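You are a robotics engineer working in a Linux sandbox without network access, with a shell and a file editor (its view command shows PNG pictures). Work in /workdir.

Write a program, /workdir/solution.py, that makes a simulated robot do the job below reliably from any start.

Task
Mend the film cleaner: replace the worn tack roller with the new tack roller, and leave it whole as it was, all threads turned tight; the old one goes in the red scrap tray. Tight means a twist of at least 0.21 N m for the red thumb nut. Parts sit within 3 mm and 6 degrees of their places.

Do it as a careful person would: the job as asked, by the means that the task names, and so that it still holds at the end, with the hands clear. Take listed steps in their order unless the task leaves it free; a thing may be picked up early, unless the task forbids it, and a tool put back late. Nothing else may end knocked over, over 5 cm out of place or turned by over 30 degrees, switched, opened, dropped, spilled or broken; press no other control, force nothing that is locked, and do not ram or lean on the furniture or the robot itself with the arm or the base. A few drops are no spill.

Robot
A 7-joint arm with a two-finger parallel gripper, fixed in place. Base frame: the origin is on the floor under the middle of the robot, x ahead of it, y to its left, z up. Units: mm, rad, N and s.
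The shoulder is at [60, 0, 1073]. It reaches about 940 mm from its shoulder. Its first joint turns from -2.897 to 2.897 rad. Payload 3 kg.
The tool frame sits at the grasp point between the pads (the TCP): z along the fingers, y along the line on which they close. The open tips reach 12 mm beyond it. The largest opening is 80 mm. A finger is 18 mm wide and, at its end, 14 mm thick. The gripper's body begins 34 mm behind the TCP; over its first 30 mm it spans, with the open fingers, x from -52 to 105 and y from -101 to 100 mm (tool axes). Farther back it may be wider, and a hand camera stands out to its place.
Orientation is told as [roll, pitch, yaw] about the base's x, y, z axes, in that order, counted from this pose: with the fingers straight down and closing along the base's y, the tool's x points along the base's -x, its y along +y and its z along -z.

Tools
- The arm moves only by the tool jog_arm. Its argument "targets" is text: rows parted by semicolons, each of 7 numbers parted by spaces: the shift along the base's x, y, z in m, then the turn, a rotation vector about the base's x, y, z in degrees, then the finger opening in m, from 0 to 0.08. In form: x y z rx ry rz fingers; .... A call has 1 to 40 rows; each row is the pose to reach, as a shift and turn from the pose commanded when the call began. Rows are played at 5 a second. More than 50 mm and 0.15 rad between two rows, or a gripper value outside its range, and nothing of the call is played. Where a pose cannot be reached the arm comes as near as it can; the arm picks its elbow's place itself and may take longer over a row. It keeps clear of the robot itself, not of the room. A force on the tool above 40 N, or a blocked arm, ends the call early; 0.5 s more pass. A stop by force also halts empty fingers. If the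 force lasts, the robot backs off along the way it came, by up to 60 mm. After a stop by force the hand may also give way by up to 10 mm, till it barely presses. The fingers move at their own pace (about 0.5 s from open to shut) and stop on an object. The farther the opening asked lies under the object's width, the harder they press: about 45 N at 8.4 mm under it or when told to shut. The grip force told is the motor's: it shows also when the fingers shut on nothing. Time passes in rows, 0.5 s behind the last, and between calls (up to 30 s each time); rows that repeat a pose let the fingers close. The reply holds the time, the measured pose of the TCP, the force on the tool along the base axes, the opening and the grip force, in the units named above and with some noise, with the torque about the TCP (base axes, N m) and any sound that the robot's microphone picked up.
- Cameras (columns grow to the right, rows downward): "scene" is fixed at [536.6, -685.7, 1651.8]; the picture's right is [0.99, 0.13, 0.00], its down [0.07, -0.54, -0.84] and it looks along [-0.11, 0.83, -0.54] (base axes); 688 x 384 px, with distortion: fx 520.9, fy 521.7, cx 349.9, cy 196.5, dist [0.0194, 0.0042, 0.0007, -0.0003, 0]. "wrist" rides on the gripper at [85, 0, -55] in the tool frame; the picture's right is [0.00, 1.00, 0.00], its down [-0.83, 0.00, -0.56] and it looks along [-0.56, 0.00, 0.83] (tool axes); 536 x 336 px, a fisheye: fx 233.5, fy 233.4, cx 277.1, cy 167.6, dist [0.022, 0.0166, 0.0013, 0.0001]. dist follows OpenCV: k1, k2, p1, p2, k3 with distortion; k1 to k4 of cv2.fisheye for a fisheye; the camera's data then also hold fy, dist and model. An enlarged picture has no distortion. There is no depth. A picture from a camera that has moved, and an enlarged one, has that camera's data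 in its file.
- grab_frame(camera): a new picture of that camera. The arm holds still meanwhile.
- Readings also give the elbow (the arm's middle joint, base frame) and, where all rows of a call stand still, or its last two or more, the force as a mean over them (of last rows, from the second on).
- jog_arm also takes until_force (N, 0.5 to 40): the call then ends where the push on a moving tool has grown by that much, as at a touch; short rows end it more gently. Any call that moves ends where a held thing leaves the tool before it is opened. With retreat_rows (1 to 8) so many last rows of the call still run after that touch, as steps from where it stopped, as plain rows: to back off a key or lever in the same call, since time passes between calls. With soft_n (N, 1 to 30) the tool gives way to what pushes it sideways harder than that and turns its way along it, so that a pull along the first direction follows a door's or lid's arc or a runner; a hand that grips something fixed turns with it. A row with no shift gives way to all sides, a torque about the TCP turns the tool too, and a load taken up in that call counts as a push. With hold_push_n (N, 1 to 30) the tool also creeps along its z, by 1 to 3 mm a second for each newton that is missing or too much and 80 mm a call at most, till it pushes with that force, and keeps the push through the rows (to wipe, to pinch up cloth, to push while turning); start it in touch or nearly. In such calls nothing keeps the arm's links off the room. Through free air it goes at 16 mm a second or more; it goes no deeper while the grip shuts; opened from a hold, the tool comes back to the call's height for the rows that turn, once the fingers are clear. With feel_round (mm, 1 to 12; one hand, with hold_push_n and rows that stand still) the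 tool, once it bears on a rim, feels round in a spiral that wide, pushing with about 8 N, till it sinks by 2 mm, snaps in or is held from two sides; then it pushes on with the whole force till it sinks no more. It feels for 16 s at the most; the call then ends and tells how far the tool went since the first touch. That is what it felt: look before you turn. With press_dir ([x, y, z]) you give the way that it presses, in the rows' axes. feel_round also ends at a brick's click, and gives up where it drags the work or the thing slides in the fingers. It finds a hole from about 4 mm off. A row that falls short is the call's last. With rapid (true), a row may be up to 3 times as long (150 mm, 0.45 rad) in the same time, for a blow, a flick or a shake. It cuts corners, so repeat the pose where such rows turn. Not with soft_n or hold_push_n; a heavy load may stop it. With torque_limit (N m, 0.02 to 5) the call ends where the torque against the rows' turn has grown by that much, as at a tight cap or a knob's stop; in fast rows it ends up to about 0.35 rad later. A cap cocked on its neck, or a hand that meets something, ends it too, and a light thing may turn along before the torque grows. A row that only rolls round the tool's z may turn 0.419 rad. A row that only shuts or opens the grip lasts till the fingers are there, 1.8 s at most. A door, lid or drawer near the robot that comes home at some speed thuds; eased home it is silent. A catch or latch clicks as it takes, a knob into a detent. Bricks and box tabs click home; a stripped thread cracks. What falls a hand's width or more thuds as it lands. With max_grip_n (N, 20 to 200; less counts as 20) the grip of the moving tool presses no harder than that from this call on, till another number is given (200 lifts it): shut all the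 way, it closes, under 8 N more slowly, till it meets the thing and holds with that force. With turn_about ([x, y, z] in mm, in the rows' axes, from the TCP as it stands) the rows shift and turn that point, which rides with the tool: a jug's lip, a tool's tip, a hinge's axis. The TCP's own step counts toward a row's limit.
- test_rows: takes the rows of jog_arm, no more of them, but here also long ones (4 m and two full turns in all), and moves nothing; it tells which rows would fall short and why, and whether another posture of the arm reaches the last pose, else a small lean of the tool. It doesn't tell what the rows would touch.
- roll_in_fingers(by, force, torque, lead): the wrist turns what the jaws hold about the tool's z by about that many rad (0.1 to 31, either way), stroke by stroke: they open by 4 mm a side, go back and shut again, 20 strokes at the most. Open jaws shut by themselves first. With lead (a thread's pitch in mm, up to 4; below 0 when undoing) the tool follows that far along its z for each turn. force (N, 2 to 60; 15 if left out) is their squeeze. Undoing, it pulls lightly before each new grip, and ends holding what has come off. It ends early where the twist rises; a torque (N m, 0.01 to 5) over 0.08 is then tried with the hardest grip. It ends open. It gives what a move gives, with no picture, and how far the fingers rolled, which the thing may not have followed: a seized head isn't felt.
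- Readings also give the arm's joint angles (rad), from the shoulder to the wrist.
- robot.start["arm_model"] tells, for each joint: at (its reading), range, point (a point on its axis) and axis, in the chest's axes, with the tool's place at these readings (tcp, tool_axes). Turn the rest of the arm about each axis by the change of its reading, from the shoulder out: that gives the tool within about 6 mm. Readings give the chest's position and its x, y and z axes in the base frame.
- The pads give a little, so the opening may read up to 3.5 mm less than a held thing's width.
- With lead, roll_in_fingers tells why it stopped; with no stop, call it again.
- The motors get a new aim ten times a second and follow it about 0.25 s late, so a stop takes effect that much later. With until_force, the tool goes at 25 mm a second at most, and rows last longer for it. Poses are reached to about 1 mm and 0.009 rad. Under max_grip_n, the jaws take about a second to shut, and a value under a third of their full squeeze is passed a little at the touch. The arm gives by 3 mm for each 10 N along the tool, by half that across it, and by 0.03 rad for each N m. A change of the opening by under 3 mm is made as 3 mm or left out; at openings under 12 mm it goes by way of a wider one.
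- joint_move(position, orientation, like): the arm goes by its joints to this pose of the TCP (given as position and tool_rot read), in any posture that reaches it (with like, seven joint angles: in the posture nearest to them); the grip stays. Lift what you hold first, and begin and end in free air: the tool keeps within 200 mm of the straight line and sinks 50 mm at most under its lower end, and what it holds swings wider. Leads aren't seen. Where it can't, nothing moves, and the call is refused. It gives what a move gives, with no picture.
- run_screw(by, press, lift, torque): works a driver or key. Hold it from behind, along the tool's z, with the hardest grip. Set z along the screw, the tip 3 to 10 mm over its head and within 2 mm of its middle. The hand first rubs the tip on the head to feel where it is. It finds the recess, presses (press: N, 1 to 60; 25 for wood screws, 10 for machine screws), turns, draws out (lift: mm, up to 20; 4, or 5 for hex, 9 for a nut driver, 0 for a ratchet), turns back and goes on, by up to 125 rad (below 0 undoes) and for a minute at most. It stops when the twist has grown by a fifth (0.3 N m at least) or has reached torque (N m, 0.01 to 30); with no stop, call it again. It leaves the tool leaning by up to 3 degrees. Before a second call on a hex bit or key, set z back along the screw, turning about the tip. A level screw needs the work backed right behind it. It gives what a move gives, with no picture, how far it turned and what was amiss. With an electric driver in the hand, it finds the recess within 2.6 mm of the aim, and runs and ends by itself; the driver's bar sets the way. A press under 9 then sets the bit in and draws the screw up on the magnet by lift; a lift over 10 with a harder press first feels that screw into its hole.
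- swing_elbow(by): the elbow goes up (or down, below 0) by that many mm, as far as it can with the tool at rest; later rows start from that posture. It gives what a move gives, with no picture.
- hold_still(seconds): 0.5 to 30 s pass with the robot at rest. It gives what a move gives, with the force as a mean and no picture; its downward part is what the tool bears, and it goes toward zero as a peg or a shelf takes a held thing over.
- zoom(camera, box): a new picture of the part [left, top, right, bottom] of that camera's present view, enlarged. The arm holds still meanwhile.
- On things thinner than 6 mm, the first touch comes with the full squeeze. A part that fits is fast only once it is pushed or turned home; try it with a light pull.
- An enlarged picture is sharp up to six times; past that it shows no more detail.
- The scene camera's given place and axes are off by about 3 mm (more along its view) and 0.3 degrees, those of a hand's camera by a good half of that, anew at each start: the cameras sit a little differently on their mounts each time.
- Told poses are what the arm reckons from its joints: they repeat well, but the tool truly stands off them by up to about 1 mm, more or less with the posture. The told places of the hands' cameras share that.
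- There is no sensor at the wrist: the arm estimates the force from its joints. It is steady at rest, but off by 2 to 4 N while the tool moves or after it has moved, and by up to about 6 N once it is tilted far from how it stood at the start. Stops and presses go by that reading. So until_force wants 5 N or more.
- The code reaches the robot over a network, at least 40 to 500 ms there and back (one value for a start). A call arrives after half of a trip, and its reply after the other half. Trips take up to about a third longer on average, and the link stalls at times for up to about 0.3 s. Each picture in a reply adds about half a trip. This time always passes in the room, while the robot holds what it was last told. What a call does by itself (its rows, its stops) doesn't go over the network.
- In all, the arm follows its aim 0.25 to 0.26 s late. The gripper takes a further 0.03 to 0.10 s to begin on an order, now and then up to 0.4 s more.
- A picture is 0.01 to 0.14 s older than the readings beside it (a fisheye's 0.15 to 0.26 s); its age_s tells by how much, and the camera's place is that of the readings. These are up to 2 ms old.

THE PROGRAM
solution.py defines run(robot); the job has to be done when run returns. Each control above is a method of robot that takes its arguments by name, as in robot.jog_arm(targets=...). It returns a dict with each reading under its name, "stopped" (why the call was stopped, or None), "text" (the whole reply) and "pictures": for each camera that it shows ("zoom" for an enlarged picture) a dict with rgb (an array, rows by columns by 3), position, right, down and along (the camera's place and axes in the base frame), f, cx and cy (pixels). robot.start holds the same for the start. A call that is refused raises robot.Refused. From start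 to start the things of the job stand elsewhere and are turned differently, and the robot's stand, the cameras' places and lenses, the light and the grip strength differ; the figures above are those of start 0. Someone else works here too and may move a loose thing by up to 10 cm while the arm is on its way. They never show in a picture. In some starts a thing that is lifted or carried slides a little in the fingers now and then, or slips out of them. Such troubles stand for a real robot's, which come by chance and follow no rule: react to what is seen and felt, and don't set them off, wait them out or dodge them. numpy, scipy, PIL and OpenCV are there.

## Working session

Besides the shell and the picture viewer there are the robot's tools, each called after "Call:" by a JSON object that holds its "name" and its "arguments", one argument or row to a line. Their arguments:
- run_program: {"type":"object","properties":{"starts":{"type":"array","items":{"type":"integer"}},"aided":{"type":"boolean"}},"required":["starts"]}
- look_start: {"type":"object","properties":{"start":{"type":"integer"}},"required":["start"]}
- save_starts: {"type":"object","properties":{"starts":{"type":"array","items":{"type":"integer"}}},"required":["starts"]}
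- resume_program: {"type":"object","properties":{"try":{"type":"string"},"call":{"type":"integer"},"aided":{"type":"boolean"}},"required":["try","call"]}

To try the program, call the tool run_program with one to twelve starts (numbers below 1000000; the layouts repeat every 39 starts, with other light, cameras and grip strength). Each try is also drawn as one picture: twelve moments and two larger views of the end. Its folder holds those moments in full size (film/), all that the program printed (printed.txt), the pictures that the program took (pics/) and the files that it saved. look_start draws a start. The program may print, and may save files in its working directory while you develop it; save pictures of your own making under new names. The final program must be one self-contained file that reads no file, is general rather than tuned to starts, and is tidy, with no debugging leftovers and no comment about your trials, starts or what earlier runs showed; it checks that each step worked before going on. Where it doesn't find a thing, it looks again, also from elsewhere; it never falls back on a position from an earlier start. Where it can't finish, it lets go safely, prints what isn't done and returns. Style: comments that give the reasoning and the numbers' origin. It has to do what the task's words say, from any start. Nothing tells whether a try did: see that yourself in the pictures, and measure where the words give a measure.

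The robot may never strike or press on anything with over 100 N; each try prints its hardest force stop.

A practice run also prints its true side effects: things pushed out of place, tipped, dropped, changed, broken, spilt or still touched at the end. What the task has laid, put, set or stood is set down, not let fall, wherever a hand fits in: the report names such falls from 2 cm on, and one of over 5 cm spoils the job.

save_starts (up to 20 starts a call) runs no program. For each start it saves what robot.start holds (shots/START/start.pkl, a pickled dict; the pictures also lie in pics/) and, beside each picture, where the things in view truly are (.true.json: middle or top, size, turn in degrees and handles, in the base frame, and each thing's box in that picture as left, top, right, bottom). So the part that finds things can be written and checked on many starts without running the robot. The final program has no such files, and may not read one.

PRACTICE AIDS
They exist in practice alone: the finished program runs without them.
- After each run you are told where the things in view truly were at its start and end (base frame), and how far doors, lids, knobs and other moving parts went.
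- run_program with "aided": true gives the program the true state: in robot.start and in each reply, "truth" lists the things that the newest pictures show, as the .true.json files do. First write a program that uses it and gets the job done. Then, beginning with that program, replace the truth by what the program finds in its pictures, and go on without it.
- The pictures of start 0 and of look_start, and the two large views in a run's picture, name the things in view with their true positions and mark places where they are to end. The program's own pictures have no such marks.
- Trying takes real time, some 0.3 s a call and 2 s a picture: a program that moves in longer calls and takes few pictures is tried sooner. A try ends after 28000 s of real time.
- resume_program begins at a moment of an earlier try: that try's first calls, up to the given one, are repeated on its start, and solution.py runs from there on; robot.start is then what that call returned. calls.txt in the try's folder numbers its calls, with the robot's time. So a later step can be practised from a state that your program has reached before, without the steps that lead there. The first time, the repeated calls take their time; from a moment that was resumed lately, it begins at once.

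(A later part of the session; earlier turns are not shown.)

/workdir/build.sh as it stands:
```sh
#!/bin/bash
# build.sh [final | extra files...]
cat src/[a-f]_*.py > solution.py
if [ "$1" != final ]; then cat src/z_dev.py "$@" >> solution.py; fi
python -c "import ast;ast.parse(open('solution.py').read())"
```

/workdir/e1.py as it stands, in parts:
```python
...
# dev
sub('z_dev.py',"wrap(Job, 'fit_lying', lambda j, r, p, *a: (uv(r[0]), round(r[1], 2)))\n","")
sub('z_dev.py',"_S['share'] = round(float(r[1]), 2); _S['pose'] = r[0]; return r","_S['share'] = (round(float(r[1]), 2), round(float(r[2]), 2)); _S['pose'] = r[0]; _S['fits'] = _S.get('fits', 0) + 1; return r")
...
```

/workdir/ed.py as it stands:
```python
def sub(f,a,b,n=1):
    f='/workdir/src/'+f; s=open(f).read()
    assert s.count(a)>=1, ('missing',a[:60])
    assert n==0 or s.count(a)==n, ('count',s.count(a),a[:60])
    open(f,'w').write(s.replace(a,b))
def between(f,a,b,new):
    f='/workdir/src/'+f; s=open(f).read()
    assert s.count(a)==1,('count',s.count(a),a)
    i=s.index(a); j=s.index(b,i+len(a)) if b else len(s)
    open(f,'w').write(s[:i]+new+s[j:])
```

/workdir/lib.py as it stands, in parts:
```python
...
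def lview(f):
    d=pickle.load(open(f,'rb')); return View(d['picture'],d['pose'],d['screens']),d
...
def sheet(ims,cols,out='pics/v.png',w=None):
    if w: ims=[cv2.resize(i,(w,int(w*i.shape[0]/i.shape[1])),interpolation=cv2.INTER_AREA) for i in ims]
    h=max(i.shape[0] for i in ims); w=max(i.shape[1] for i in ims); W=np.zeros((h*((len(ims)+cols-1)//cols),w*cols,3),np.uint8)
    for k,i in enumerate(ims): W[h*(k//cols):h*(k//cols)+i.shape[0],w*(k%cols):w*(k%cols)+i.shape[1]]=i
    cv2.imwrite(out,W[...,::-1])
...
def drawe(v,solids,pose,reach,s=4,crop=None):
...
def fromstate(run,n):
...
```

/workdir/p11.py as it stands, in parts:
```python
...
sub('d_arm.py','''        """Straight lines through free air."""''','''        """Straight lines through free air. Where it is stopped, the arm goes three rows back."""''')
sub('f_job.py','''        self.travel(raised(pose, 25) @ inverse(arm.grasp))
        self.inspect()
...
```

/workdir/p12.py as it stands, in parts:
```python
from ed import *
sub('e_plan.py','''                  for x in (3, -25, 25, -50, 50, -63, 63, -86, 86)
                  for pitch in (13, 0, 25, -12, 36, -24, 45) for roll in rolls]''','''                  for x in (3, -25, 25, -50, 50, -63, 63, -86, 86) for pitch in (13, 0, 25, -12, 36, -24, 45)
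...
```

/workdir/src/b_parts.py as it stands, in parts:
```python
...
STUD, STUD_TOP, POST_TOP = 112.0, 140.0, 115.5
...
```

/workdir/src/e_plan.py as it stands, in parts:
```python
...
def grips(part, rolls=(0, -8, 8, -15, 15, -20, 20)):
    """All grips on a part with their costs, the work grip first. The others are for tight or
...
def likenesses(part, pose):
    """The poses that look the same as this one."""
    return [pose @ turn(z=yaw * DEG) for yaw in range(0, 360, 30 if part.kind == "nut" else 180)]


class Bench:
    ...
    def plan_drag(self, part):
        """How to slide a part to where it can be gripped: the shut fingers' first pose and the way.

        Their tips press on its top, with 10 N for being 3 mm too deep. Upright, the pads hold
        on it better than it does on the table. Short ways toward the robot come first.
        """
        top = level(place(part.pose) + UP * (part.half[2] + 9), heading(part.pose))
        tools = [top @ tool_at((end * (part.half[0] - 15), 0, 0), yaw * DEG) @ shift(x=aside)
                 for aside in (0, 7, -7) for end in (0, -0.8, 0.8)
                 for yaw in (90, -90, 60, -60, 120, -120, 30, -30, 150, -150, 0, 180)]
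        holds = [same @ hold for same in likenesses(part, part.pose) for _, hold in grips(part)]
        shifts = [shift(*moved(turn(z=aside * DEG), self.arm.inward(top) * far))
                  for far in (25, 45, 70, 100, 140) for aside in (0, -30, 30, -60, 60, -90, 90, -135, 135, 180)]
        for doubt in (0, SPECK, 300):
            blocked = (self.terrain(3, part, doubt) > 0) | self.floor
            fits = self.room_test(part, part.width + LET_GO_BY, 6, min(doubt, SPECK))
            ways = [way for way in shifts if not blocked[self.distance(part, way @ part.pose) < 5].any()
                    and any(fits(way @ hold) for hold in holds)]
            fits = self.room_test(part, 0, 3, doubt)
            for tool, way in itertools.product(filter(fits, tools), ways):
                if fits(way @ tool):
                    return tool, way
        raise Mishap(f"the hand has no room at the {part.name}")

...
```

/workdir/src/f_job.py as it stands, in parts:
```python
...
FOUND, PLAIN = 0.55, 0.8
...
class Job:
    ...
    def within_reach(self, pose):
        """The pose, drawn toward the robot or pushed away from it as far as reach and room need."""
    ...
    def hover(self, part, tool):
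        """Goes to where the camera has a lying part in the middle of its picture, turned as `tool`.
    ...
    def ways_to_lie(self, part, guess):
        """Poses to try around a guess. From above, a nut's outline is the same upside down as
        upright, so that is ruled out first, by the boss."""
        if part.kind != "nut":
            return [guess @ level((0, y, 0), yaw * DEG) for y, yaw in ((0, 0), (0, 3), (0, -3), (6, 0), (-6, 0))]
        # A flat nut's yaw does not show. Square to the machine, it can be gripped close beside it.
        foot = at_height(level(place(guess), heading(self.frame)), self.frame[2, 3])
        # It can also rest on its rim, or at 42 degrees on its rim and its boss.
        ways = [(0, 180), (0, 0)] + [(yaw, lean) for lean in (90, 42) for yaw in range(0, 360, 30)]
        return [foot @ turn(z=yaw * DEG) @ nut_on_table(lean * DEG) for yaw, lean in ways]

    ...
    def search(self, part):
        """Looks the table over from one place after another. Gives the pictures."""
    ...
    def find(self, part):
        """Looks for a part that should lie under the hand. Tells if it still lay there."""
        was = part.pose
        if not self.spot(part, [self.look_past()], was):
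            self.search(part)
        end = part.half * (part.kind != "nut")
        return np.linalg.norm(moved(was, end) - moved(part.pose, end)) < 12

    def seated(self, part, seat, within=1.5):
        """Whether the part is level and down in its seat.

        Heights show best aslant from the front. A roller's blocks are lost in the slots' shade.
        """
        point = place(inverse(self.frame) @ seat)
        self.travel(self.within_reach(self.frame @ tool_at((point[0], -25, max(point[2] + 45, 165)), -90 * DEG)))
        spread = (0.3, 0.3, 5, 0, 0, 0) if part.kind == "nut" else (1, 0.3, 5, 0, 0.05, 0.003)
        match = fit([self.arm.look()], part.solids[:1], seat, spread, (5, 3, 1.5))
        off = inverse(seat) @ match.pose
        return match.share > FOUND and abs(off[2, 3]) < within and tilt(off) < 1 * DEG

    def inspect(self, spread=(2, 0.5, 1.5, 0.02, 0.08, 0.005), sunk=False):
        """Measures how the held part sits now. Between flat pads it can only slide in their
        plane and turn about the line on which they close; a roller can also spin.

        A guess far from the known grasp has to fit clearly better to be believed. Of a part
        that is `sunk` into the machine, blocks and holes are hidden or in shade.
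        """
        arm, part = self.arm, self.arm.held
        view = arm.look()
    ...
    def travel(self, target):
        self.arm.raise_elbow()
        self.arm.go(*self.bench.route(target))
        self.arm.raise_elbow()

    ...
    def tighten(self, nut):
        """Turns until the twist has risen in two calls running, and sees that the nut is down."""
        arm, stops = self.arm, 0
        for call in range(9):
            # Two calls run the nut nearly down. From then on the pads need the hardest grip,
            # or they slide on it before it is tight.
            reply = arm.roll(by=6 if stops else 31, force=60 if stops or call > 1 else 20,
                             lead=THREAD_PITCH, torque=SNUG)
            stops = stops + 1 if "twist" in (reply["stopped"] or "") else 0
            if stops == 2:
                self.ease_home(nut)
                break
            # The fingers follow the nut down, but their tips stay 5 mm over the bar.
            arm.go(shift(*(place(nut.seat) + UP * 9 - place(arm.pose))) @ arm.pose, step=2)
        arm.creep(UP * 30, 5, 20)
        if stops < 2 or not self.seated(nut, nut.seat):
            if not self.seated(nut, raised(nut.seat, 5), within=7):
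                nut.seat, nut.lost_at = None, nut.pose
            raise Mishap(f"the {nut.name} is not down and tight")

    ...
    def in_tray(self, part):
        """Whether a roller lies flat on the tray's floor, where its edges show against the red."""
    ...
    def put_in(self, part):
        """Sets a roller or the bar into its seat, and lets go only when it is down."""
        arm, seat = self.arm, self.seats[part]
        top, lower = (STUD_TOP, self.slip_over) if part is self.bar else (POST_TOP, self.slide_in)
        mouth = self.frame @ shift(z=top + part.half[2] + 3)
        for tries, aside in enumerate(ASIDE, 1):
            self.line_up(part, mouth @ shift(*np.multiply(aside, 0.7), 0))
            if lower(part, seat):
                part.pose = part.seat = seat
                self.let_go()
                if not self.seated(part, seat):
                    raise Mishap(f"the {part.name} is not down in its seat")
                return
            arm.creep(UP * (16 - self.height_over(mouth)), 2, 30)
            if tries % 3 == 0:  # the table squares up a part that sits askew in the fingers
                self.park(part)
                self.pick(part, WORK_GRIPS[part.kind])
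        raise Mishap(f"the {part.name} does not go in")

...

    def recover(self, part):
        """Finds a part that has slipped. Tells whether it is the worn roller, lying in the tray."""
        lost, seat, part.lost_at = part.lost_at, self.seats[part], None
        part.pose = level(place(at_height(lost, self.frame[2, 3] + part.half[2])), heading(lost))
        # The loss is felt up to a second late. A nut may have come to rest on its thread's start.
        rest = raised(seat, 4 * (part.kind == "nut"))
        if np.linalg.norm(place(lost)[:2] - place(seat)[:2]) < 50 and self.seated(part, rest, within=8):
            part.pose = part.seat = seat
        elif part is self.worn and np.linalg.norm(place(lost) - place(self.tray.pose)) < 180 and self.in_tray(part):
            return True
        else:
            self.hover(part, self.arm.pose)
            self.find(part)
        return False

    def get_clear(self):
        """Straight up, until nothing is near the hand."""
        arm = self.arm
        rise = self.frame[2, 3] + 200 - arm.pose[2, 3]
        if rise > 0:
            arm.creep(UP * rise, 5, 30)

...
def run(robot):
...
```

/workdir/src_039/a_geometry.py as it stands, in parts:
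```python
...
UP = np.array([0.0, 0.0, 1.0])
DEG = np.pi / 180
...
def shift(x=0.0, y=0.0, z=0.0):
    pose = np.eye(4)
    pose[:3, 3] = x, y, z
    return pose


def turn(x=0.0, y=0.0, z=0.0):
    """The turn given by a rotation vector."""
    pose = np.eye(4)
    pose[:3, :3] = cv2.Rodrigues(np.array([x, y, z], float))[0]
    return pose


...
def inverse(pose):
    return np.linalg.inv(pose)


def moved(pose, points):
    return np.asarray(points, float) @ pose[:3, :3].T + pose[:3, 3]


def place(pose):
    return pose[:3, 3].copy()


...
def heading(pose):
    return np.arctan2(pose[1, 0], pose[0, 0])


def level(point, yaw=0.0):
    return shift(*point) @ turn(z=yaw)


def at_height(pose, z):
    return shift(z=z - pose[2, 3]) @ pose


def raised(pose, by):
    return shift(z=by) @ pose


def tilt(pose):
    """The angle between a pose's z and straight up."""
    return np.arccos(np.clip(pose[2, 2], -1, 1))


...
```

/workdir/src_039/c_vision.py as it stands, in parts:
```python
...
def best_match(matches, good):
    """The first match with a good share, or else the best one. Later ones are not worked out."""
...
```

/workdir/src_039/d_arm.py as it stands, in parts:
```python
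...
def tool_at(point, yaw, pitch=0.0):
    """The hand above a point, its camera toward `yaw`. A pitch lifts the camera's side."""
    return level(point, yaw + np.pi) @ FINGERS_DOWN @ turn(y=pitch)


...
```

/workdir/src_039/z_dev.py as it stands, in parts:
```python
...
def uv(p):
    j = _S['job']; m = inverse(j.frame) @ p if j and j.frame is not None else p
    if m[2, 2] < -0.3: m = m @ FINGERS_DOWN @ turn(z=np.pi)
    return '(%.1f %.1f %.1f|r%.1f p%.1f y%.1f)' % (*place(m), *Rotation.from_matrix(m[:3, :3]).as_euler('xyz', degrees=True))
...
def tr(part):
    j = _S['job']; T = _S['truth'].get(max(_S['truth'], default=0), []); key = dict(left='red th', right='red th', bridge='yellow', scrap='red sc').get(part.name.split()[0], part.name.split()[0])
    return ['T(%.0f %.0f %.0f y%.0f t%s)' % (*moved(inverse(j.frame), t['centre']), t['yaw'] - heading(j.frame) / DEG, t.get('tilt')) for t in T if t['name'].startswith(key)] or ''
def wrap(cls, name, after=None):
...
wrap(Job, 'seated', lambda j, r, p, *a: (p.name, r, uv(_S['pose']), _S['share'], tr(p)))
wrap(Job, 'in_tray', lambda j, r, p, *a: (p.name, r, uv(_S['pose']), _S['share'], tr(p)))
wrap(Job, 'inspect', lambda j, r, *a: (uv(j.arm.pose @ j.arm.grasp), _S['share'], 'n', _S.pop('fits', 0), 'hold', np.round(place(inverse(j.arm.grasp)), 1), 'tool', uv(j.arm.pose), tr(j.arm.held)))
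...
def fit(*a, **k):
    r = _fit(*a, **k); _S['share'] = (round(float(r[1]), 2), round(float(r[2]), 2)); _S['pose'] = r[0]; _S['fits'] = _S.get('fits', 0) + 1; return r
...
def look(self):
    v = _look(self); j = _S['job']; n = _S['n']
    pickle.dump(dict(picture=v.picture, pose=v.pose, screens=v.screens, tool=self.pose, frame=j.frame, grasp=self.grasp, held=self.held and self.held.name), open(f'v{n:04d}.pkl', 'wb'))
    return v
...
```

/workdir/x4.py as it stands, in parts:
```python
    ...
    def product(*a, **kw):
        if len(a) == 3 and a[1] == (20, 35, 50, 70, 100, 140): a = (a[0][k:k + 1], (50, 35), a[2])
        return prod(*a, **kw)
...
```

```bash
cd /workdir && cat res.sh; ls runs/042_start432/state* runs/042_start434/state* runs/042_start436/state* runs/042_start439/state* runs/042_start433/state* runs/042_start435/state* | tr '\n' ' '; python - <<'E'
from ed import *
between('f_job.py','    def recover(self, part):','    def get_clear','''    def on_machine(self, part):
        """The pose of a part that has dropped back into its seat or got caught over it, or None.

        Either end may hang as high as the posts or studs, and the bar may lie beside the studs.
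        """
        seat = self.seats[part]
        view = self.look_aslant(seat, 190)
        top = POST_TOP if part.kind == "roller" else STUD_TOP
        rise = moved(self.frame, (0, 0, top + part.half[2]))[2] - seat[2, 3]
        heights = np.linspace(0, rise, 2 + int(rise / 20))
        # A roller's blocks are 166 mm apart.
        guesses = [raised(seat, (left + right) / 2) @ turn(y=(left - right) / 166 * (part.kind != "nut"))
                   for left, right in itertools.product(heights, repeat=2)]
        if part is self.bar:
            guesses += [seat @ shift(x, y, 0) for x in (0, -15, 15) for y in (-27, 27)]
        spread = {"nut": (0.3, 0.3, 5, 0, 0, 0), "roller": (8, 5, 8, 0, 0.1, 0.05), "bar": (8, 8, 8, 0, 0.1, 0.1)}
        match = best_match((fit([view], part.solids[:1], guess, spread[part.kind], (9, 6, 4, 2, 1.2))
                            for guess in guesses), PLAIN)
        return match.pose if match.share > PLAIN and match.pose[2, 3] > seat[2, 3] - 3 else None

    def recover(self, part):
        """Finds a part that has slipped. Tells whether it is the worn roller, lying in the tray.

        A loss is felt up to a second late, so the hand may be well past the place by then.
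        """
        lost, part.lost_at = part.lost_at, None
        part.pose = level(place(at_height(lost, self.frame[2, 3] + part.half[2])), heading(lost))
        if np.linalg.norm(place(lost)[:2] - place(self.seats[part])[:2]) < 250:
            part.seat = self.on_machine(part)
        if part.seat is not None:
            part.pose = part.seat
        elif part is self.worn and np.linalg.norm(place(lost) - place(self.tray.pose)) < 250 and self.in_tray(part):
            return True
        else:
            self.hover(part, self.arm.pose)
            self.find(part)
        return False

''')
between('f_job.py','    def seated(self, part, seat, within=1.5):','    def inspect','''    def look_aslant(self, seat, height):
        """A picture of a seat with the fingers so high. Heights show best aslant from the front."""
        x = place(inverse(self.frame) @ seat)[0]
        self.travel(self.within_reach(self.frame @ tool_at((x, -25, height), -90 * DEG)))
        return self.arm.look()

    def seated(self, part):
        """Whether the part is level and down in its seat. A roller's blocks are lost in the slots' shade."""
        seat, nut = self.seats[part], part.kind == "nut"
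        spread = (0.3, 0.3, 5, 0, 0, 0) if nut else (1, 0.3, 5, 0, 0.05, 0.003)
        match = fit([self.look_aslant(seat, 180 if nut else 166)], part.solids[:1], seat, spread, (5, 3, 1.5))
        off = inverse(seat) @ match.pose
        return match.share > FOUND and abs(off[2, 3]) < 1.5 and tilt(off) < 1 * DEG

''')
sub('f_job.py','''        if stops < 2 or not self.seated(nut, nut.seat):
            if not self.seated(nut, raised(nut.seat, 5), within=7):
                nut.seat, nut.lost_at = None, nut.pose
            raise''','''        if stops < 2 or not self.seated(nut):
            nut.seat, nut.lost_at = None, nut.pose
            raise''')
sub('f_job.py','''                if not self.seated(part, seat):
''','''                if not self.seated(part):
''')
sub('z_dev.py',"wrap(Job, 'in_tray'","wrap(Job, 'on_machine', lambda j, r, p, *a: (p.name, r is not None and uv(r), _S['share'], 'n', _S.pop('fits', 0), tr(p)))\nwrap(Job, 'in_tray'")
E
cat > n6.py <<'E'
# false positives and true fits of on_machine on the pictures that `seated` took
from lib import *
import multiprocessing as mp
B=best_match
def one(run):
    out=[]; j=fromstate(run,int(sorted(glob.glob(run+'/state*.pkl'))[0][-8:-4]))
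    for l in open(run+'/log.txt'):
        m=re.search(r'#(\d+) +seated (\w+)',l)
        if not m or m[2] in('left','right'): continue
        v,d=lview(f'{run}/v{int(m[1]):04d}.pkl'); j.look_aslant=lambda *a:v
        for p in dict(new=(j.new,j.white,j.bar),white=(j.white,j.bar),bridge=(j.bar,))[m[2]]:
            rec=[]
            globals()['best_match']=lambda a,b:(rec.append(B(a,b)),rec[-1])[1]
            r=j.on_machine(p); q=rec[0]
            out.append('%s>%s %s %.2f %s'%(m[2][0],p.name[0],'Y' if r is not None else 'n',q.share,'' if q.pose is None else '%.0f'%(q.pose[2,3]-j.frame[2,3])))
    return run[-3:],' | '.join(out)
with mp.Pool(2) as P:
    for r in P.map(one,sorted(glob.glob('runs/040_*')+glob.glob('runs/039_*'))): print(*r)
E
time OMP_NUM_THREADS=1 python n6.py
```

```text
#!/bin/bash
# res.sh runs/NNN_startK CALL STEP : build a solution that goes on from a saved state
python - "$@" <<'P'
import sys,base64,zlib
run,n,step=sys.argv[1],int(sys.argv[2]),int(sys.argv[3])
b=base64.b64encode(zlib.compress(open(f'{run}/state{n:04d}.pkl','rb').read())).decode()
open('xr.py','w').write(f'''
import base64, zlib
def _prep(j):
    d = pickle.loads(zlib.decompress(base64.b64decode("{b}")))
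    j.frame = d['frame']; a = j.arm; a.mount = d['mount']; a.opening = d['opening']; a.grasp = d['grasp']; a.shoulder = d['shoulder']; _S['n'] = d['n']
    for p, (pose, seat, lost, s) in zip(j.parts, d['parts']):
        p.pose, p.seat, p.lost_at = pose, seat, lost
        if s is not None: j.seats[p] = s
        if p.name == d['held']: a.held = p
    j.bench = Bench(a, j.frame, j.parts); vars(j.bench).update(d['bench'])
Job.prepare = _prep
_steps = Job.steps
Job.steps = lambda j: _steps(j)[{step}:]
''')
P
shift 3; ./build.sh xr.py "$@"
runs/042_start432/state0037.pkl runs/042_start432/state0057.pkl runs/042_start432/state0078.pkl runs/042_start432/state0095.pkl runs/042_start432/state0111.pkl runs/042_start433/state0037.pkl runs/042_start433/state0057.pkl runs/042_start433/state0080.pkl runs/042_start433/state0097.pkl runs/042_start433/state0109.pkl runs/042_start433/state0115.pkl runs/042_start433/state0154.pkl runs/042_start433/state0160.pkl runs/042_start433/state0201.pkl runs/042_start433/state0207.pkl runs/042_start433/state0251.pkl runs/042_start434/state0037.pkl runs/042_start434/state0056.pkl runs/042_start434/state0077.pkl runs/042_start434/state0098.pkl runs/042_start435/state0037.pkl runs/042_start435/state0062.pkl runs/042_start435/state0091.pkl runs/042_start435/state0112.pkl runs/042_start435/state0118.pkl runs/042_start435/state0136.pkl runs/042_start436/state0037.pkl runs/042_start436/state0059.pkl runs/042_start436/state0078.pkl runs/042_start436/state0102.pkl runs/042_start436/state0118.pkl runs/042_start439/state0037.pkl runs/042_start439/state0057.pkl runs/042_start439/state0076.pkl runs/042_start439/state0103.pkl runs/042_start439/state0114.pkl runs/042_start439/state0120.pkl runs/042_start439/state0158.pkl runs/042_start439/state0164.pkl runs/042_start439/state0205.pkl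 runs/042_start439/state0211.pkl runs/042_start439/state0250.pkl multiprocessing.pool.RemoteTraceback: 
"""
Traceback (most recent call last):
  File "/workdir/n6.py", line 14, in one
    r=j.on_machine(p); q=rec[0]
                         ~~~^^^
IndexError: list index out of range
"""

The above exception was the direct cause of the following exception:

Traceback (most recent call last):
  File "/workdir/n6.py", line 18, in <module>
    for r in P.map(one,sorted(glob.glob('runs/040_*')+glob.glob('runs/039_*'))): print(*r)
             ~~~~~^^^^^^^^^^^^^^^^^^^^^^^^^^^^^^^^^^^^^^^^^^^^^^^^^^^^^^^^^^^^^
IndexError: list index out of range

real	0m2.650s
user	0m1.194s
sys	0m0.298s
```

```bash
cd /workdir && sed -i "s/globals()\['best_match'\]/Job.on_machine.__globals__['best_match']/" n6.py && time OMP_NUM_THREADS=1 python n6.py
```

```text
304 n>n Y 1.00 61 | n>w n 0.80 103 | n>b n 0.20 136 | w>w Y 1.00 97 | w>b n 0.19 123 | b>b Y 0.94 122
400 n>n Y 0.92 62 | n>w n 0.77 104 | n>b n 0.17 132 | w>w Y 1.00 98 | w>b n 0.16 128 | b>b Y 0.94 122
401 n>n Y 1.00 60 | n>w n 0.72 103 | n>b n 0.19 132 | w>w Y 1.00 97 | w>b n 0.19 119 | b>b Y 0.94 122
402 n>n Y 0.97 61 | n>w n 0.72 102 | n>b n 0.21 133 | w>w Y 1.00 97 | w>b n 0.18 127 | b>b Y 0.94 122
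403 n>n Y 1.00 60 | n>w n 0.69 103 | n>b n 0.21 142 | w>w Y 1.00 97 | w>b n 0.19 134 | b>b Y 0.94 122
404 n>n Y 0.96 60 | n>w n 0.74 102 | n>b n 0.19 131 | w>w Y 1.00 97 | w>b n 0.18 150 | b>b Y 0.94 122
405 n>n Y 1.00 61 | n>w n 0.75 102 | n>b n 0.23 134 | w>w Y 1.00 97 | w>b n 0.18 130 | b>b Y 0.94 122
406 n>n Y 1.00 60 | n>w n 0.67 101 | n>b n 0.20 156 | w>w Y 1.00 97 | w>b n 0.18 125 | b>b Y 0.94 122
407 n>n Y 1.00 60 | n>w n 0.70 102 | n>b n 0.19 132 | w>w Y 1.00 97 | w>b n 0.15 118 | b>b Y 0.92 122
408 n>n Y 0.86 62 | n>w n 0.62 104 | n>b n 0.17 141 | w>w Y 1.00 98 | w>b n 0.15 127 | b>b Y 0.94 123
409 n>n Y 1.00 60 | n>w n 0.72 102 | n>b n 0.20 130 | w>w Y 1.00 97 | w>b n 0.22 156 | b>b Y 0.94 122
410 n>n Y 1.00 61 | n>w n 0.69 123 | n>b n 0.17 132 | w>w Y 1.00 97 | w>b n 0.18 129 | b>b Y 0.94 122
411 n>n Y 1.00 61 | n>w n 0.77 104 | n>b n 0.20 155 | w>w Y 1.00 98 | w>b n 0.14 120 | b>b Y 0.94 122
412 n>n Y 1.00 60 | n>w n 0.75 102 | n>b n 0.20 129 | w>w Y 1.00 97 | w>b n 0.15 119 | b>b Y 0.95 122
413 n>n Y 1.00 60 | n>w n 0.74 101 | n>b n 0.19 130 | w>w Y 1.00 97 | w>b n 0.16 137 | b>b Y 0.92 122
414 n>n Y 1.00 60 | n>w n 0.67 102 | n>b n 0.22 158 | w>w Y 1.00 97 | w>b n 0.20 131 | b>b Y 0.94 122
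415 n>n Y 1.00 61 | n>w n 0.63 122 | n>b n 0.20 131 | w>w Y 1.00 97 | w>b n 0.15 119 | b>b Y 0.94 122
416 n>n Y 1.00 61 | n>w n 0.73 104 | n>b n 0.19 132 | w>w Y 0.98 97 | w>b n 0.18 123 | b>b Y 0.97 123
417 n>n Y 0.93 61 | n>w n 0.67 102 | n>b n 0.19 133 | w>w Y 1.00 97 | w>b n 0.15 119 | b>b Y 0.94 122
418 n>n Y 0.96 62 | n>w n 0.75 125 | n>b n 0.18 121 | w>w Y 1.00 98 | w>b n 0.18 132 | b>b Y 0.94 122
419 
420 n>n Y 0.89 61 | n>w n 0.71 122 | n>b n 0.21 142 | w>w Y 1.00 97 | w>b n 0.20 130 | b>b Y 0.94 122
421 n>n Y 0.93 61 | n>w n 0.70 102 | n>b n 0.20 131 | w>w Y 1.00 97 | w>b n 0.19 123 | b>b Y 0.94 122
422 n>n Y 1.00 60 | n>w n 0.72 105 | n>b n 0.23 142 | w>w Y 1.00 97 | w>b n 0.16 127 | b>b Y 0.94 122
real	0m41.206s
user	0m54.735s
sys	0m0.432s
```

```bash
cd /workdir && cat > n7.py <<'E'
from lib import *
B=best_match; ims=[]
for run in ('runs/039_start304','runs/039_start410','runs/040_start411','runs/040_start418'):
    j=fromstate(run,int(sorted(glob.glob(run+'/state*.pkl'))[0][-8:-4]))
    n=[int(m[1]) for l in open(run+'/log.txt') if (m:=re.search(r'#(\d+) +seated new',l))][0]
    v,d=lview(f'{run}/v{n:04d}.pkl'); j.look_aslant=lambda *a:v; rec=[]
    Job.on_machine.__globals__['best_match']=lambda a,b:(rec.append(B(a,b)),rec[-1])[1]
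    j.on_machine(j.white); q=rec[0]; print(q.share,place(inverse(j.frame)@q.pose),tilt(q.pose)/DEG)
    ims.append(drawe(v,j.white.solids[:1],q.pose,1.2,2,(110,40,440,220)))
sheet(ims,2)
E
python n7.py
```

```text
0.796875 [ -1.32  -6.61 103.28] 3.288831840516627
0.6935483870967742 [ -0.88  -7.49 122.74] 1.804959247133335
0.7692307692307693 [ -1.17  -7.38 104.1 ] 1.4169097628868395
0.746031746031746 [  5.74  -9.8  124.73] 7.539536678771941
```

View /workdir/pics/v.png

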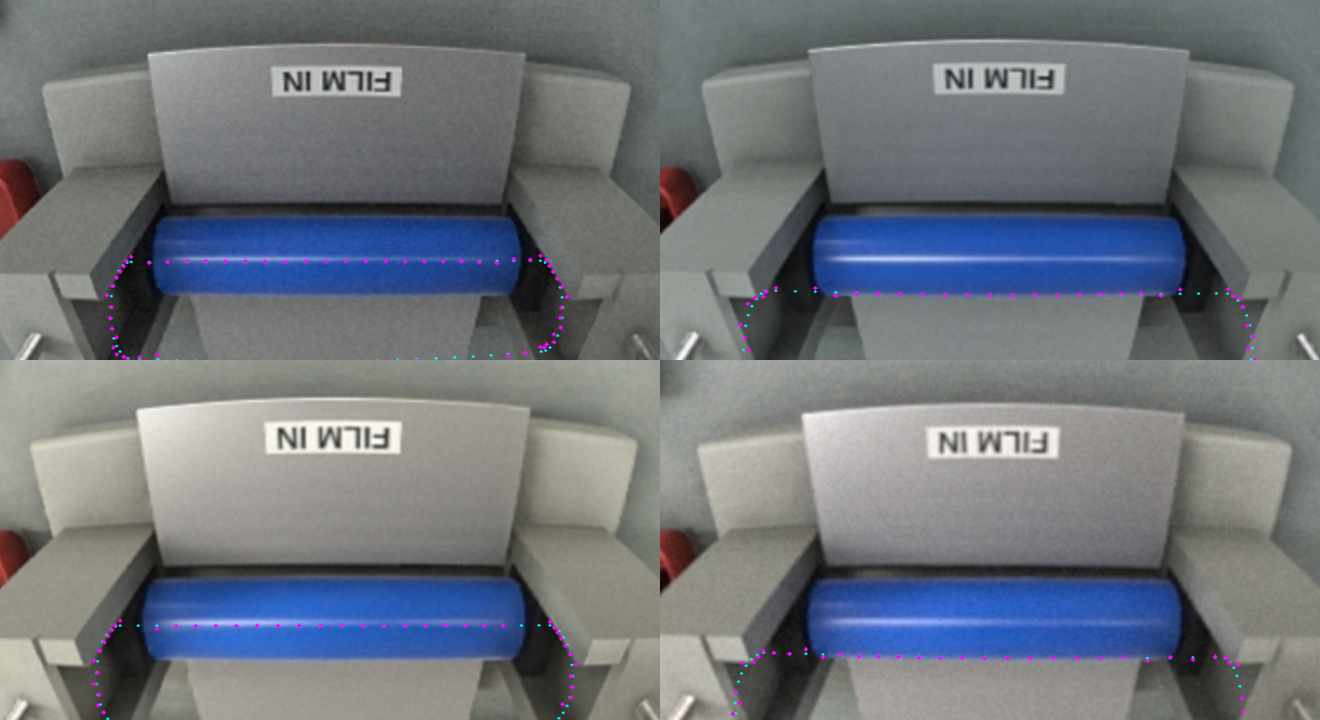

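```bash
cd /workdir && python - <<'E'
from ed import *
sub('f_job.py','''    def look_aslant(self, seat, height):
        """A picture of a seat with the fingers so high. Heights show best aslant from the front."""
        x = place(inverse(self.frame) @ seat)[0]
        self.travel(self.within_reach(self.frame @ tool_at((x, -25, height), -90 * DEG)))
''','''    def look_aslant(self, seat, y, z):
        """A picture of a seat with the fingers at y and z. Heights show best aslant from the front."""
        x = place(inverse(self.frame) @ seat)[0]
        self.travel(self.within_reach(self.frame @ tool_at((x, y, z), -90 * DEG)))
''')
sub('f_job.py',"self.look_aslant(seat, 180 if nut else 166)]","self.look_aslant(seat, -25, 180 if nut else 166)]")
sub('f_job.py','''        view = self.look_aslant(seat, 190)
''','''        # From one place alone, the posts' edges can pass for a drum's.
        views = [self.look_aslant(seat, y, 190) for y in (-35, 30)]
''')
sub('f_job.py',"fit([view], part.solids[:1], guess, spread[part.kind]","fit(views, part.solids[:1], guess, spread[part.kind]")
E
cat > t_one.py <<'E'

_steps1 = Job.steps
Job.steps = lambda j: _steps1(j)[:1]
E
./res.sh runs/042_start432 111 3 t_one.py
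```

```text
(no output)
```

Call:
{"name": "resume_program", "arguments": {
  "try": "runs/042_start432",
  "call": 111,
  "aided": true
}}

```text
start 432: the program ran to its end; ended at 673 s after 25 calls; force stops 0; side effects: none; picture: runs/043_start432/film.png
truly, at the start (base frame, mm): new tack roller middle [297.0, 751.0, 758.0], turned -50.0 degrees; white adhesive roll middle [470.0, 491.0, 837.0], turned -45.0 degrees; yellow bridge bar middle [470.0, 491.0, 862.0], turned -45.0 degrees; red thumb nut middle [391.0, 571.0, 877.0], turned -45.0 degrees; red thumb nut middle [549.0, 412.0, 877.0], turned -45.0 degrees; worn tack roller middle [470.0, 491.0, 801.0], turned -45.0 degrees; red scrap tray top [697.0, 308.0, 744.0], turned -45.0 degrees
truly, at the end (base frame, mm): new tack roller middle [297.0, 751.0, 758.0], turned -50.0 degrees; white adhesive roll middle [88.0, 619.0, 758.0], turned -45.0 degrees; yellow bridge bar middle [311.0, 417.0, 746.0], turned -45.0 degrees; red thumb nut middle [226.0, 629.0, 749.0], turned 119.0 degrees; red thumb nut middle [492.0, 279.0, 749.0], turned -90.0 degrees; worn tack roller middle [470.0, 491.0, 801.0], turned -45.0 degrees; red scrap tray top [697.0, 308.0, 744.0], turned -45.0 degrees
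Done: take off the white adhesive roll.
```

```bash
cd /workdir && grep -vE "route|settle" runs/043_start432/log.txt | cut -c1-190 | head -14; ./res.sh runs/042_start434 98 2 t_one.py
```

```text
  608.6 #111 ===== white adhesive roll
  608.6 #111 recover white adhesive roll
  619.8 #117  on_machine white adhesive roll (-3.9 -1.8 115.5|r0.1 p11.8 y0.7) (0.99, 0.99) n 4 ['T(-3 -1 116 y1 t12)']
  619.8 #117 lift_out white adhesive roll
  632.9 #121  close_on white adhesive roll 33.6 32.8 (-0.9 -1.5 114.7|r0.2 p-1.2 y0.6)
  640.4 #124  inspect (-3.2 -1.6 168.7|r-0.0 p12.0 y0.6) (0.85, 0.91) n 1 hold [ 2.7  0.  -0.4] tool (-0.7 -1.6 167.8|r0.1 p-1.3 y0.6) ['T(-3 -2 169 y1 t12)']
  640.4 #124 park white adhesive roll
  650.0 #127  inspect (-360.0 -180.0 43.3|r0.1 p0.5 y0.2) (0.81, 0.88) n 1 hold [ 2.8  0.  -0.6] tool (-357.2 -180.0 42.7|r0.2 p-13.0 y0.2) ['T(-360 -180 43 y-0 t0)']
  650.0 #127  set_down (-360.0 -180.0 18.0|r0.0 p0.0 y-0.0)
  651.9 #129   > jog_arm {'until_force': 7} stopped in row 13: FORCE [] [-0.5, -1.1, 0.5] 33.6  z 757.3 j3,7 [0.56, -0.321]  655.4
  663.7 #134  spot white adhesive roll True (-360.3 -179.5 18.0|r0.0 p0.0 y0.3) (0.77, 0.93) n 1 ['T(-360 -180 19 y-0 t0)']
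  663.7 #134 get_clear
  672.7 #136 end; real 40 cpu 3
```

Call:
{"name": "resume_program", "arguments": {
  "try": "runs/042_start434",
  "call": 98,
  "aided": true
}}

```text
start 434: the program ran to its end; ended at 631 s after 35 calls; force stops 0; side effects: none; picture: runs/044_start434/film.png
truly, at the start (base frame, mm): new tack roller middle [889.0, 235.0, 758.0], turned 13.0 degrees; white adhesive roll middle [730.0, 15.0, 837.0], turned -90.0 degrees; yellow bridge bar middle [730.0, 15.0, 862.0], turned -90.0 degrees; red thumb nut middle [730.0, 127.0, 877.0], turned -90.0 degrees; red thumb nut middle [730.0, -97.0, 877.0], turned -90.0 degrees; worn tack roller middle [730.0, 15.0, 801.0], turned -90.0 degrees; red scrap tray top [760.0, -275.0, 744.0], turned -90.0 degrees
truly, at the end (base frame, mm): new tack roller middle [889.0, 235.0, 758.0], turned 13.0 degrees; white adhesive roll middle [730.0, 15.0, 837.0], turned -90.0 degrees; yellow bridge bar middle [535.0, 121.0, 746.0], turned -90.0 degrees; red thumb nut middle [624.0, 241.0, 749.0], turned 36.0 degrees; red thumb nut middle [564.0, -90.0, 749.0], turned 45.0 degrees; worn tack roller middle [730.0, 15.0, 801.0], turned -90.0 degrees; red scrap tray top [760.0, -275.0, 744.0], turned -90.0 degrees
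Done: take off the bridge bar.
```

```bash
cd /workdir && grep -vE "route|settle" runs/044_start434/log.txt | cut -c1-190 | head -14; ./res.sh runs/042_start439 250 3 t_one.py
```

```text
  563.1 #98 ===== bridge bar
  563.1 #98 recover bridge bar
  573.2 #104  on_machine bridge bar (-14.9 -28.6 121.9|r0.0 p-0.0 y-0.1) (1.0, 1.0) n 10 ['T(-15 -29 122 y-0 t0)']
  573.2 #104 lift_out bridge bar
  597.1 #118  close_on bridge bar 39.8 39.8 (14.9 -28.2 130.0|r-0.2 p0.2 y-0.5)
  602.7 #121  inspect (-14.4 -28.0 156.3|r-0.1 p0.3 y-0.5) (1.0, 1.0) n 1 hold [30.   0.   7.9] tool (15.6 -28.2 164.1|r-0.2 p0.1 y-0.5) ['T(-15 -28 156 y-0 t0)']
  602.7 #121 park bridge bar
  609.3 #124  inspect (-104.8 -195.5 31.9|r0.2 p0.1 y0.1) (0.93, 0.98) n 1 hold [30.   0.   7.9] tool (-74.8 -195.5 39.8|r0.0 p-0.1 y0.1) ['T(-105 -196 32 y-0 t0)']
  609.3 #124  set_down (-105.0 -195.0 6.0|r0.0 p0.0 y0.0)
  611.0 #126   > jog_arm {'until_force': 7} stopped in row 14: FORCE [] [-1.4, 1.9, -3.5] 39.8  z 753.5 j3,7 [0.318, -0.979]  614.6
  622.7 #131  spot bridge bar True (-105.7 -194.5 6.0|r0.0 p0.0 y0.4) (1.0, 1.0) n 1 ['T(-106 -195 6 y-0 t0)']
  622.7 #131 get_clear
  631.4 #133 end; real 48 cpu 4
```

Call:
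{"name": "resume_program", "arguments": {
  "try": "runs/042_start439",
  "call": 250,
  "aided": true
}}

```text
start 439: the program ran to its end; ended at 969 s after 35 calls; force stops 0; side effects: none; picture: runs/045_start439/film.png
truly, at the start (base frame, mm): new tack roller middle [322.0, 656.0, 758.0], turned -116.0 degrees; white adhesive roll middle [506.0, 527.0, 837.0], turned -45.0 degrees; yellow bridge bar middle [506.0, 527.0, 862.0], turned -45.0 degrees; red thumb nut middle [426.0, 606.0, 877.0], turned -45.0 degrees; red thumb nut middle [585.0, 448.0, 877.0], turned -45.0 degrees; worn tack roller middle [506.0, 527.0, 801.0], turned -45.0 degrees; red scrap tray top [732.0, 343.0, 744.0], turned -45.0 degrees
truly, at the end (base frame, mm): new tack roller middle [322.0, 656.0, 758.0], turned -116.0 degrees; white adhesive roll middle [134.0, 623.0, 758.0], turned -45.0 degrees; yellow bridge bar middle [431.0, 305.0, 746.0], turned -45.0 degrees; red thumb nut middle [318.0, 465.0, 749.0], turned 69.0 degrees; red thumb nut middle [527.0, 315.0, 749.0], turned 90.0 degrees; worn tack roller middle [506.0, 527.0, 801.0], turned -45.0 degrees; red scrap tray top [732.0, 343.0, 744.0], turned -45.0 degrees
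Done: take off the white adhesive roll.
```

```bash
cd /workdir && grep -vE "route|settle" runs/045_start439/log.txt | cut -c1-190 | head -14
```

```text
  898.7 #250 ===== white adhesive roll
  898.7 #250 recover white adhesive roll
  909.4 #256  on_machine white adhesive roll (-9.6 -7.0 135.1|r0.0 p-0.1 y0.4) (0.99, 0.99) n 8 ['T(-10 -6 134 y-0 t90)']
  909.4 #256 lift_out white adhesive roll
  933.8 #270  close_on white adhesive roll 33.3 34.7 (-6.8 -7.3 134.9|r0.1 p-12.5 y0.2)
  939.1 #273  inspect (-9.2 -6.7 168.6|r0.0 p0.8 y0.2) (0.9, 0.94) n 1 hold [ 2.5  0.  -0.8] tool (-6.8 -6.7 167.8|r0.1 p-12.6 y0.2) ['T(-10 -7 167 y-0 t90)']
  939.1 #273 park white adhesive roll
  947.8 #276  inspect (-329.9 -195.7 43.3|r-0.3 p0.1 y0.1) (0.74, 0.85) n 1 hold [ 2.5  0.  -1.1] tool (-327.3 -195.7 42.2|r-0.2 p-13.4 y0.2) ['T(-330 -196 41 y-0 t90)']
  947.8 #276  set_down (-330.0 -195.0 18.0|r0.0 p0.0 y0.0)
  949.4 #278   > jog_arm {'until_force': 7} stopped in row 12: FORCE [] [0.7, 0.3, -1.7] 33.3  z 758.4 j3,7 [0.511, -0.405]  952.6
  960.6 #283  spot white adhesive roll True (-330.8 -194.0 18.0|r0.0 p0.0 y0.1) (0.74, 0.92) n 1 ['T(-331 -195 18 y-0 t90)']
  960.6 #283 get_clear
  969.1 #285 end; real 43 cpu 4
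```

```bash
cd /workdir && python - <<'E'
from ed import *
sub('f_job.py','''        if part.kind != "nut":
            return [guess @ level((0, y, 0), yaw * DEG) for y, yaw in ((0, 0), (0, 3), (0, -3), (6, 0), (-6, 0))]
''','''        if part.kind != "nut":
            flat = at_height(level(place(guess), heading(guess)), self.frame[2, 3] + part.half[2])
            ways = [flat @ level((0, y, 0), yaw * DEG) for y, yaw in ((0, 0), (0, 3), (0, -3), (6, 0), (-6, 0))]
            # A bar that has fallen may stand on its edge.
            return ways + [flat @ shift(0, y, 14) @ turn(x=90 * DEG) for y in (0, 12, -12) if part is self.bar]
''')
sub('e_plan.py','''        on it better than it does on the table. Short ways toward the robot come first.
        """
        top = level(place(part.pose) + UP * (part.half[2] + 9), heading(part.pose))
''','''        on it better than it does on the table. Short ways toward the robot come first. A bar
        that stands on its edge is tipped flat by this.
        """
        flat = level(place(at_height(part.pose, self.frame[2, 3] + part.half[2])), heading(part.pose))
        top = at_height(flat, 2 * part.pose[2, 3] - self.frame[2, 3] + 9)
''')
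sub('e_plan.py','''        holds = [same @ hold for same in likenesses(part, part.pose) for _, hold in grips(part)]
''','''        holds = [same @ hold for same in likenesses(part, flat if part.kind == "bar" else part.pose)
                 for _, hold in grips(part)]
''')
E
./res.sh runs/042_start435 136 2 t_one.py; grep -n "def fit_lying" -A6 src/f_job.py
```

```text
115:    def fit_lying(self, part, views, guess):
116-        """The tray may lean on the machine's foot; all else lies flat. Wide reaches can catch
117-        the table's edge or a shadow, so narrow ones come first."""
118-        spread = [(10, 10, 3), (0.05, 0.05, 0.1)] if part is self.tray else [(10, 10, 1), (0, 0, 0.1)]
119-        spread = np.ravel(spread @ np.abs(guess[:3, :3]).round(2))
120-        views = [view.behind(self.bench.machine_screens()) for view in views]
121-        matches = (fit(views, part.looks(guess), guess, spread, reaches)
```

Call:
{"name": "resume_program", "arguments": {
  "try": "runs/042_start435",
  "call": 136,
  "aided": true
}}

```text
start 435: the program ran to its end; ended at 740 s after 43 calls; force stops 0; side effects: none; picture: runs/046_start435/film.png
truly, at the start (base frame, mm): new tack roller middle [263.0, 770.0, 758.0], turned -75.0 degrees; white adhesive roll middle [506.0, 527.0, 837.0], turned -45.0 degrees; yellow bridge bar middle [506.0, 527.0, 862.0], turned -45.0 degrees; red thumb nut middle [426.0, 606.0, 877.0], turned -45.0 degrees; red thumb nut middle [585.0, 448.0, 877.0], turned -45.0 degrees; worn tack roller middle [506.0, 527.0, 801.0], turned -45.0 degrees; red scrap tray top [732.0, 343.0, 744.0], turned -45.0 degrees
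truly, at the end (base frame, mm): new tack roller middle [263.0, 770.0, 758.0], turned -75.0 degrees; white adhesive roll middle [506.0, 527.0, 837.0], turned -45.0 degrees; yellow bridge bar middle [357.0, 400.0, 746.0], turned -45.0 degrees; red thumb nut middle [272.0, 569.0, 749.0], turned 82.0 degrees; red thumb nut middle [526.0, 313.0, 749.0], turned 90.0 degrees; worn tack roller middle [506.0, 527.0, 801.0], turned -45.0 degrees; red scrap tray top [732.0, 343.0, 744.0], turned -45.0 degrees
Done: take off the bridge bar.
```

```bash
cd /workdir && grep -vE "route|settle" runs/046_start435/log.txt | cut -c1-190 | head -30
```

```text
  647.9 #136 ===== bridge bar
  647.9 #136 recover bridge bar
  647.9 #137   > swing_elbow {'by': 100}  ['out of reach, approached as far as the arm can: row 1'] [-1.7, 1.5, -1.0] 47.5  z 940.1 j3,7 [0.058, -1.494] t: 649.9 649.9
  659.6 #143  on_machine bridge bar False (0.01, 0.01) n 15 ['T(2 -127 20 y-1 t90)']
  664.9 #146  spot bridge bar True (1.8 -127.7 20.0|r-90.0 p0.0 y-0.9) (1.0, 1.0) n 11 ['T(2 -127 20 y-1 t90)']
  664.9 #146 pick bridge bar (35.9 -708.7 -731.4|r0.0 p0.0 y45.0)
  664.9 #146  plan_pick None
  669.6 #149  spot bridge bar True (1.7 -127.3 20.0|r-90.0 p0.0 y-0.9) (1.0, 1.0) n 11 ['T(2 -127 20 y-1 t90)']
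  669.6 #149  plan_pick None
  669.6 #149  drag bridge bar
  669.6 #149   plan_drag (1.7 -127.3 49.0|r0.0 p0.0 y-90.9) [-15.84 -19.34   0.  ]
  687.2 #154  plan_pick None
  691.2 #157  spot bridge bar True (2.0 -152.4 6.0|r0.0 p0.0 y-0.7) (1.0, 1.0) n 1 ['T(1 -152 6 y-1 t0)']
  691.2 #157  plan_pick (32.0 -152.7 14.5|r0.0 p0.0 y-0.7) 61.8
  699.3 #160  spot bridge bar True (1.6 -152.9 6.0|r0.0 p0.0 y-0.9) (1.0, 1.0) n 1 ['T(1 -152 6 y-1 t0)']
  699.3 #160  plan_pick (31.6 -153.4 14.5|r0.0 p0.0 y-0.9) 61.8
  711.0 #166  close_on bridge bar 39.6 44.6 (31.3 -153.2 14.6|r-0.3 p0.0 y-0.6)
  712.9 #167 park bridge bar
  717.5 #170  inspect (-14.7 -195.3 30.9|r-0.2 p0.2 y-0.2) (0.96, 0.99) n 2 hold [29.8  0.   8.5] tool (15.2 -195.4 39.3|r-0.5 p-0.1 y-0.1) ['T(-15 -195 31 y-0 t0)']
  717.5 #170  set_down (-15.0 -195.0 6.0|r0.0 p0.0 y-0.0)
  719.0 #172   > jog_arm {'until_force': 7} stopped in row 15: FORCE [] [-1.9, 0.2, -3.4] 39.6  z 754.7 j3,7 [0.035, -1.429]  722.8
  731.0 #177  spot bridge bar True (-15.3 -194.4 6.0|r0.0 p0.0 y-0.2) (1.0, 1.0) n 1 ['T(-15 -195 6 y-0 t0)']
  731.0 #177 get_clear
  739.4 #179 end; real 55 cpu 8
```

```bash
cd /workdir && ./build.sh && awk 'length>120{print FILENAME": "FNR": "length}' src/[a-f]_*.py; python -m pyflakes solution.py 2>/dev/null | head
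```

```text
(no output)
```

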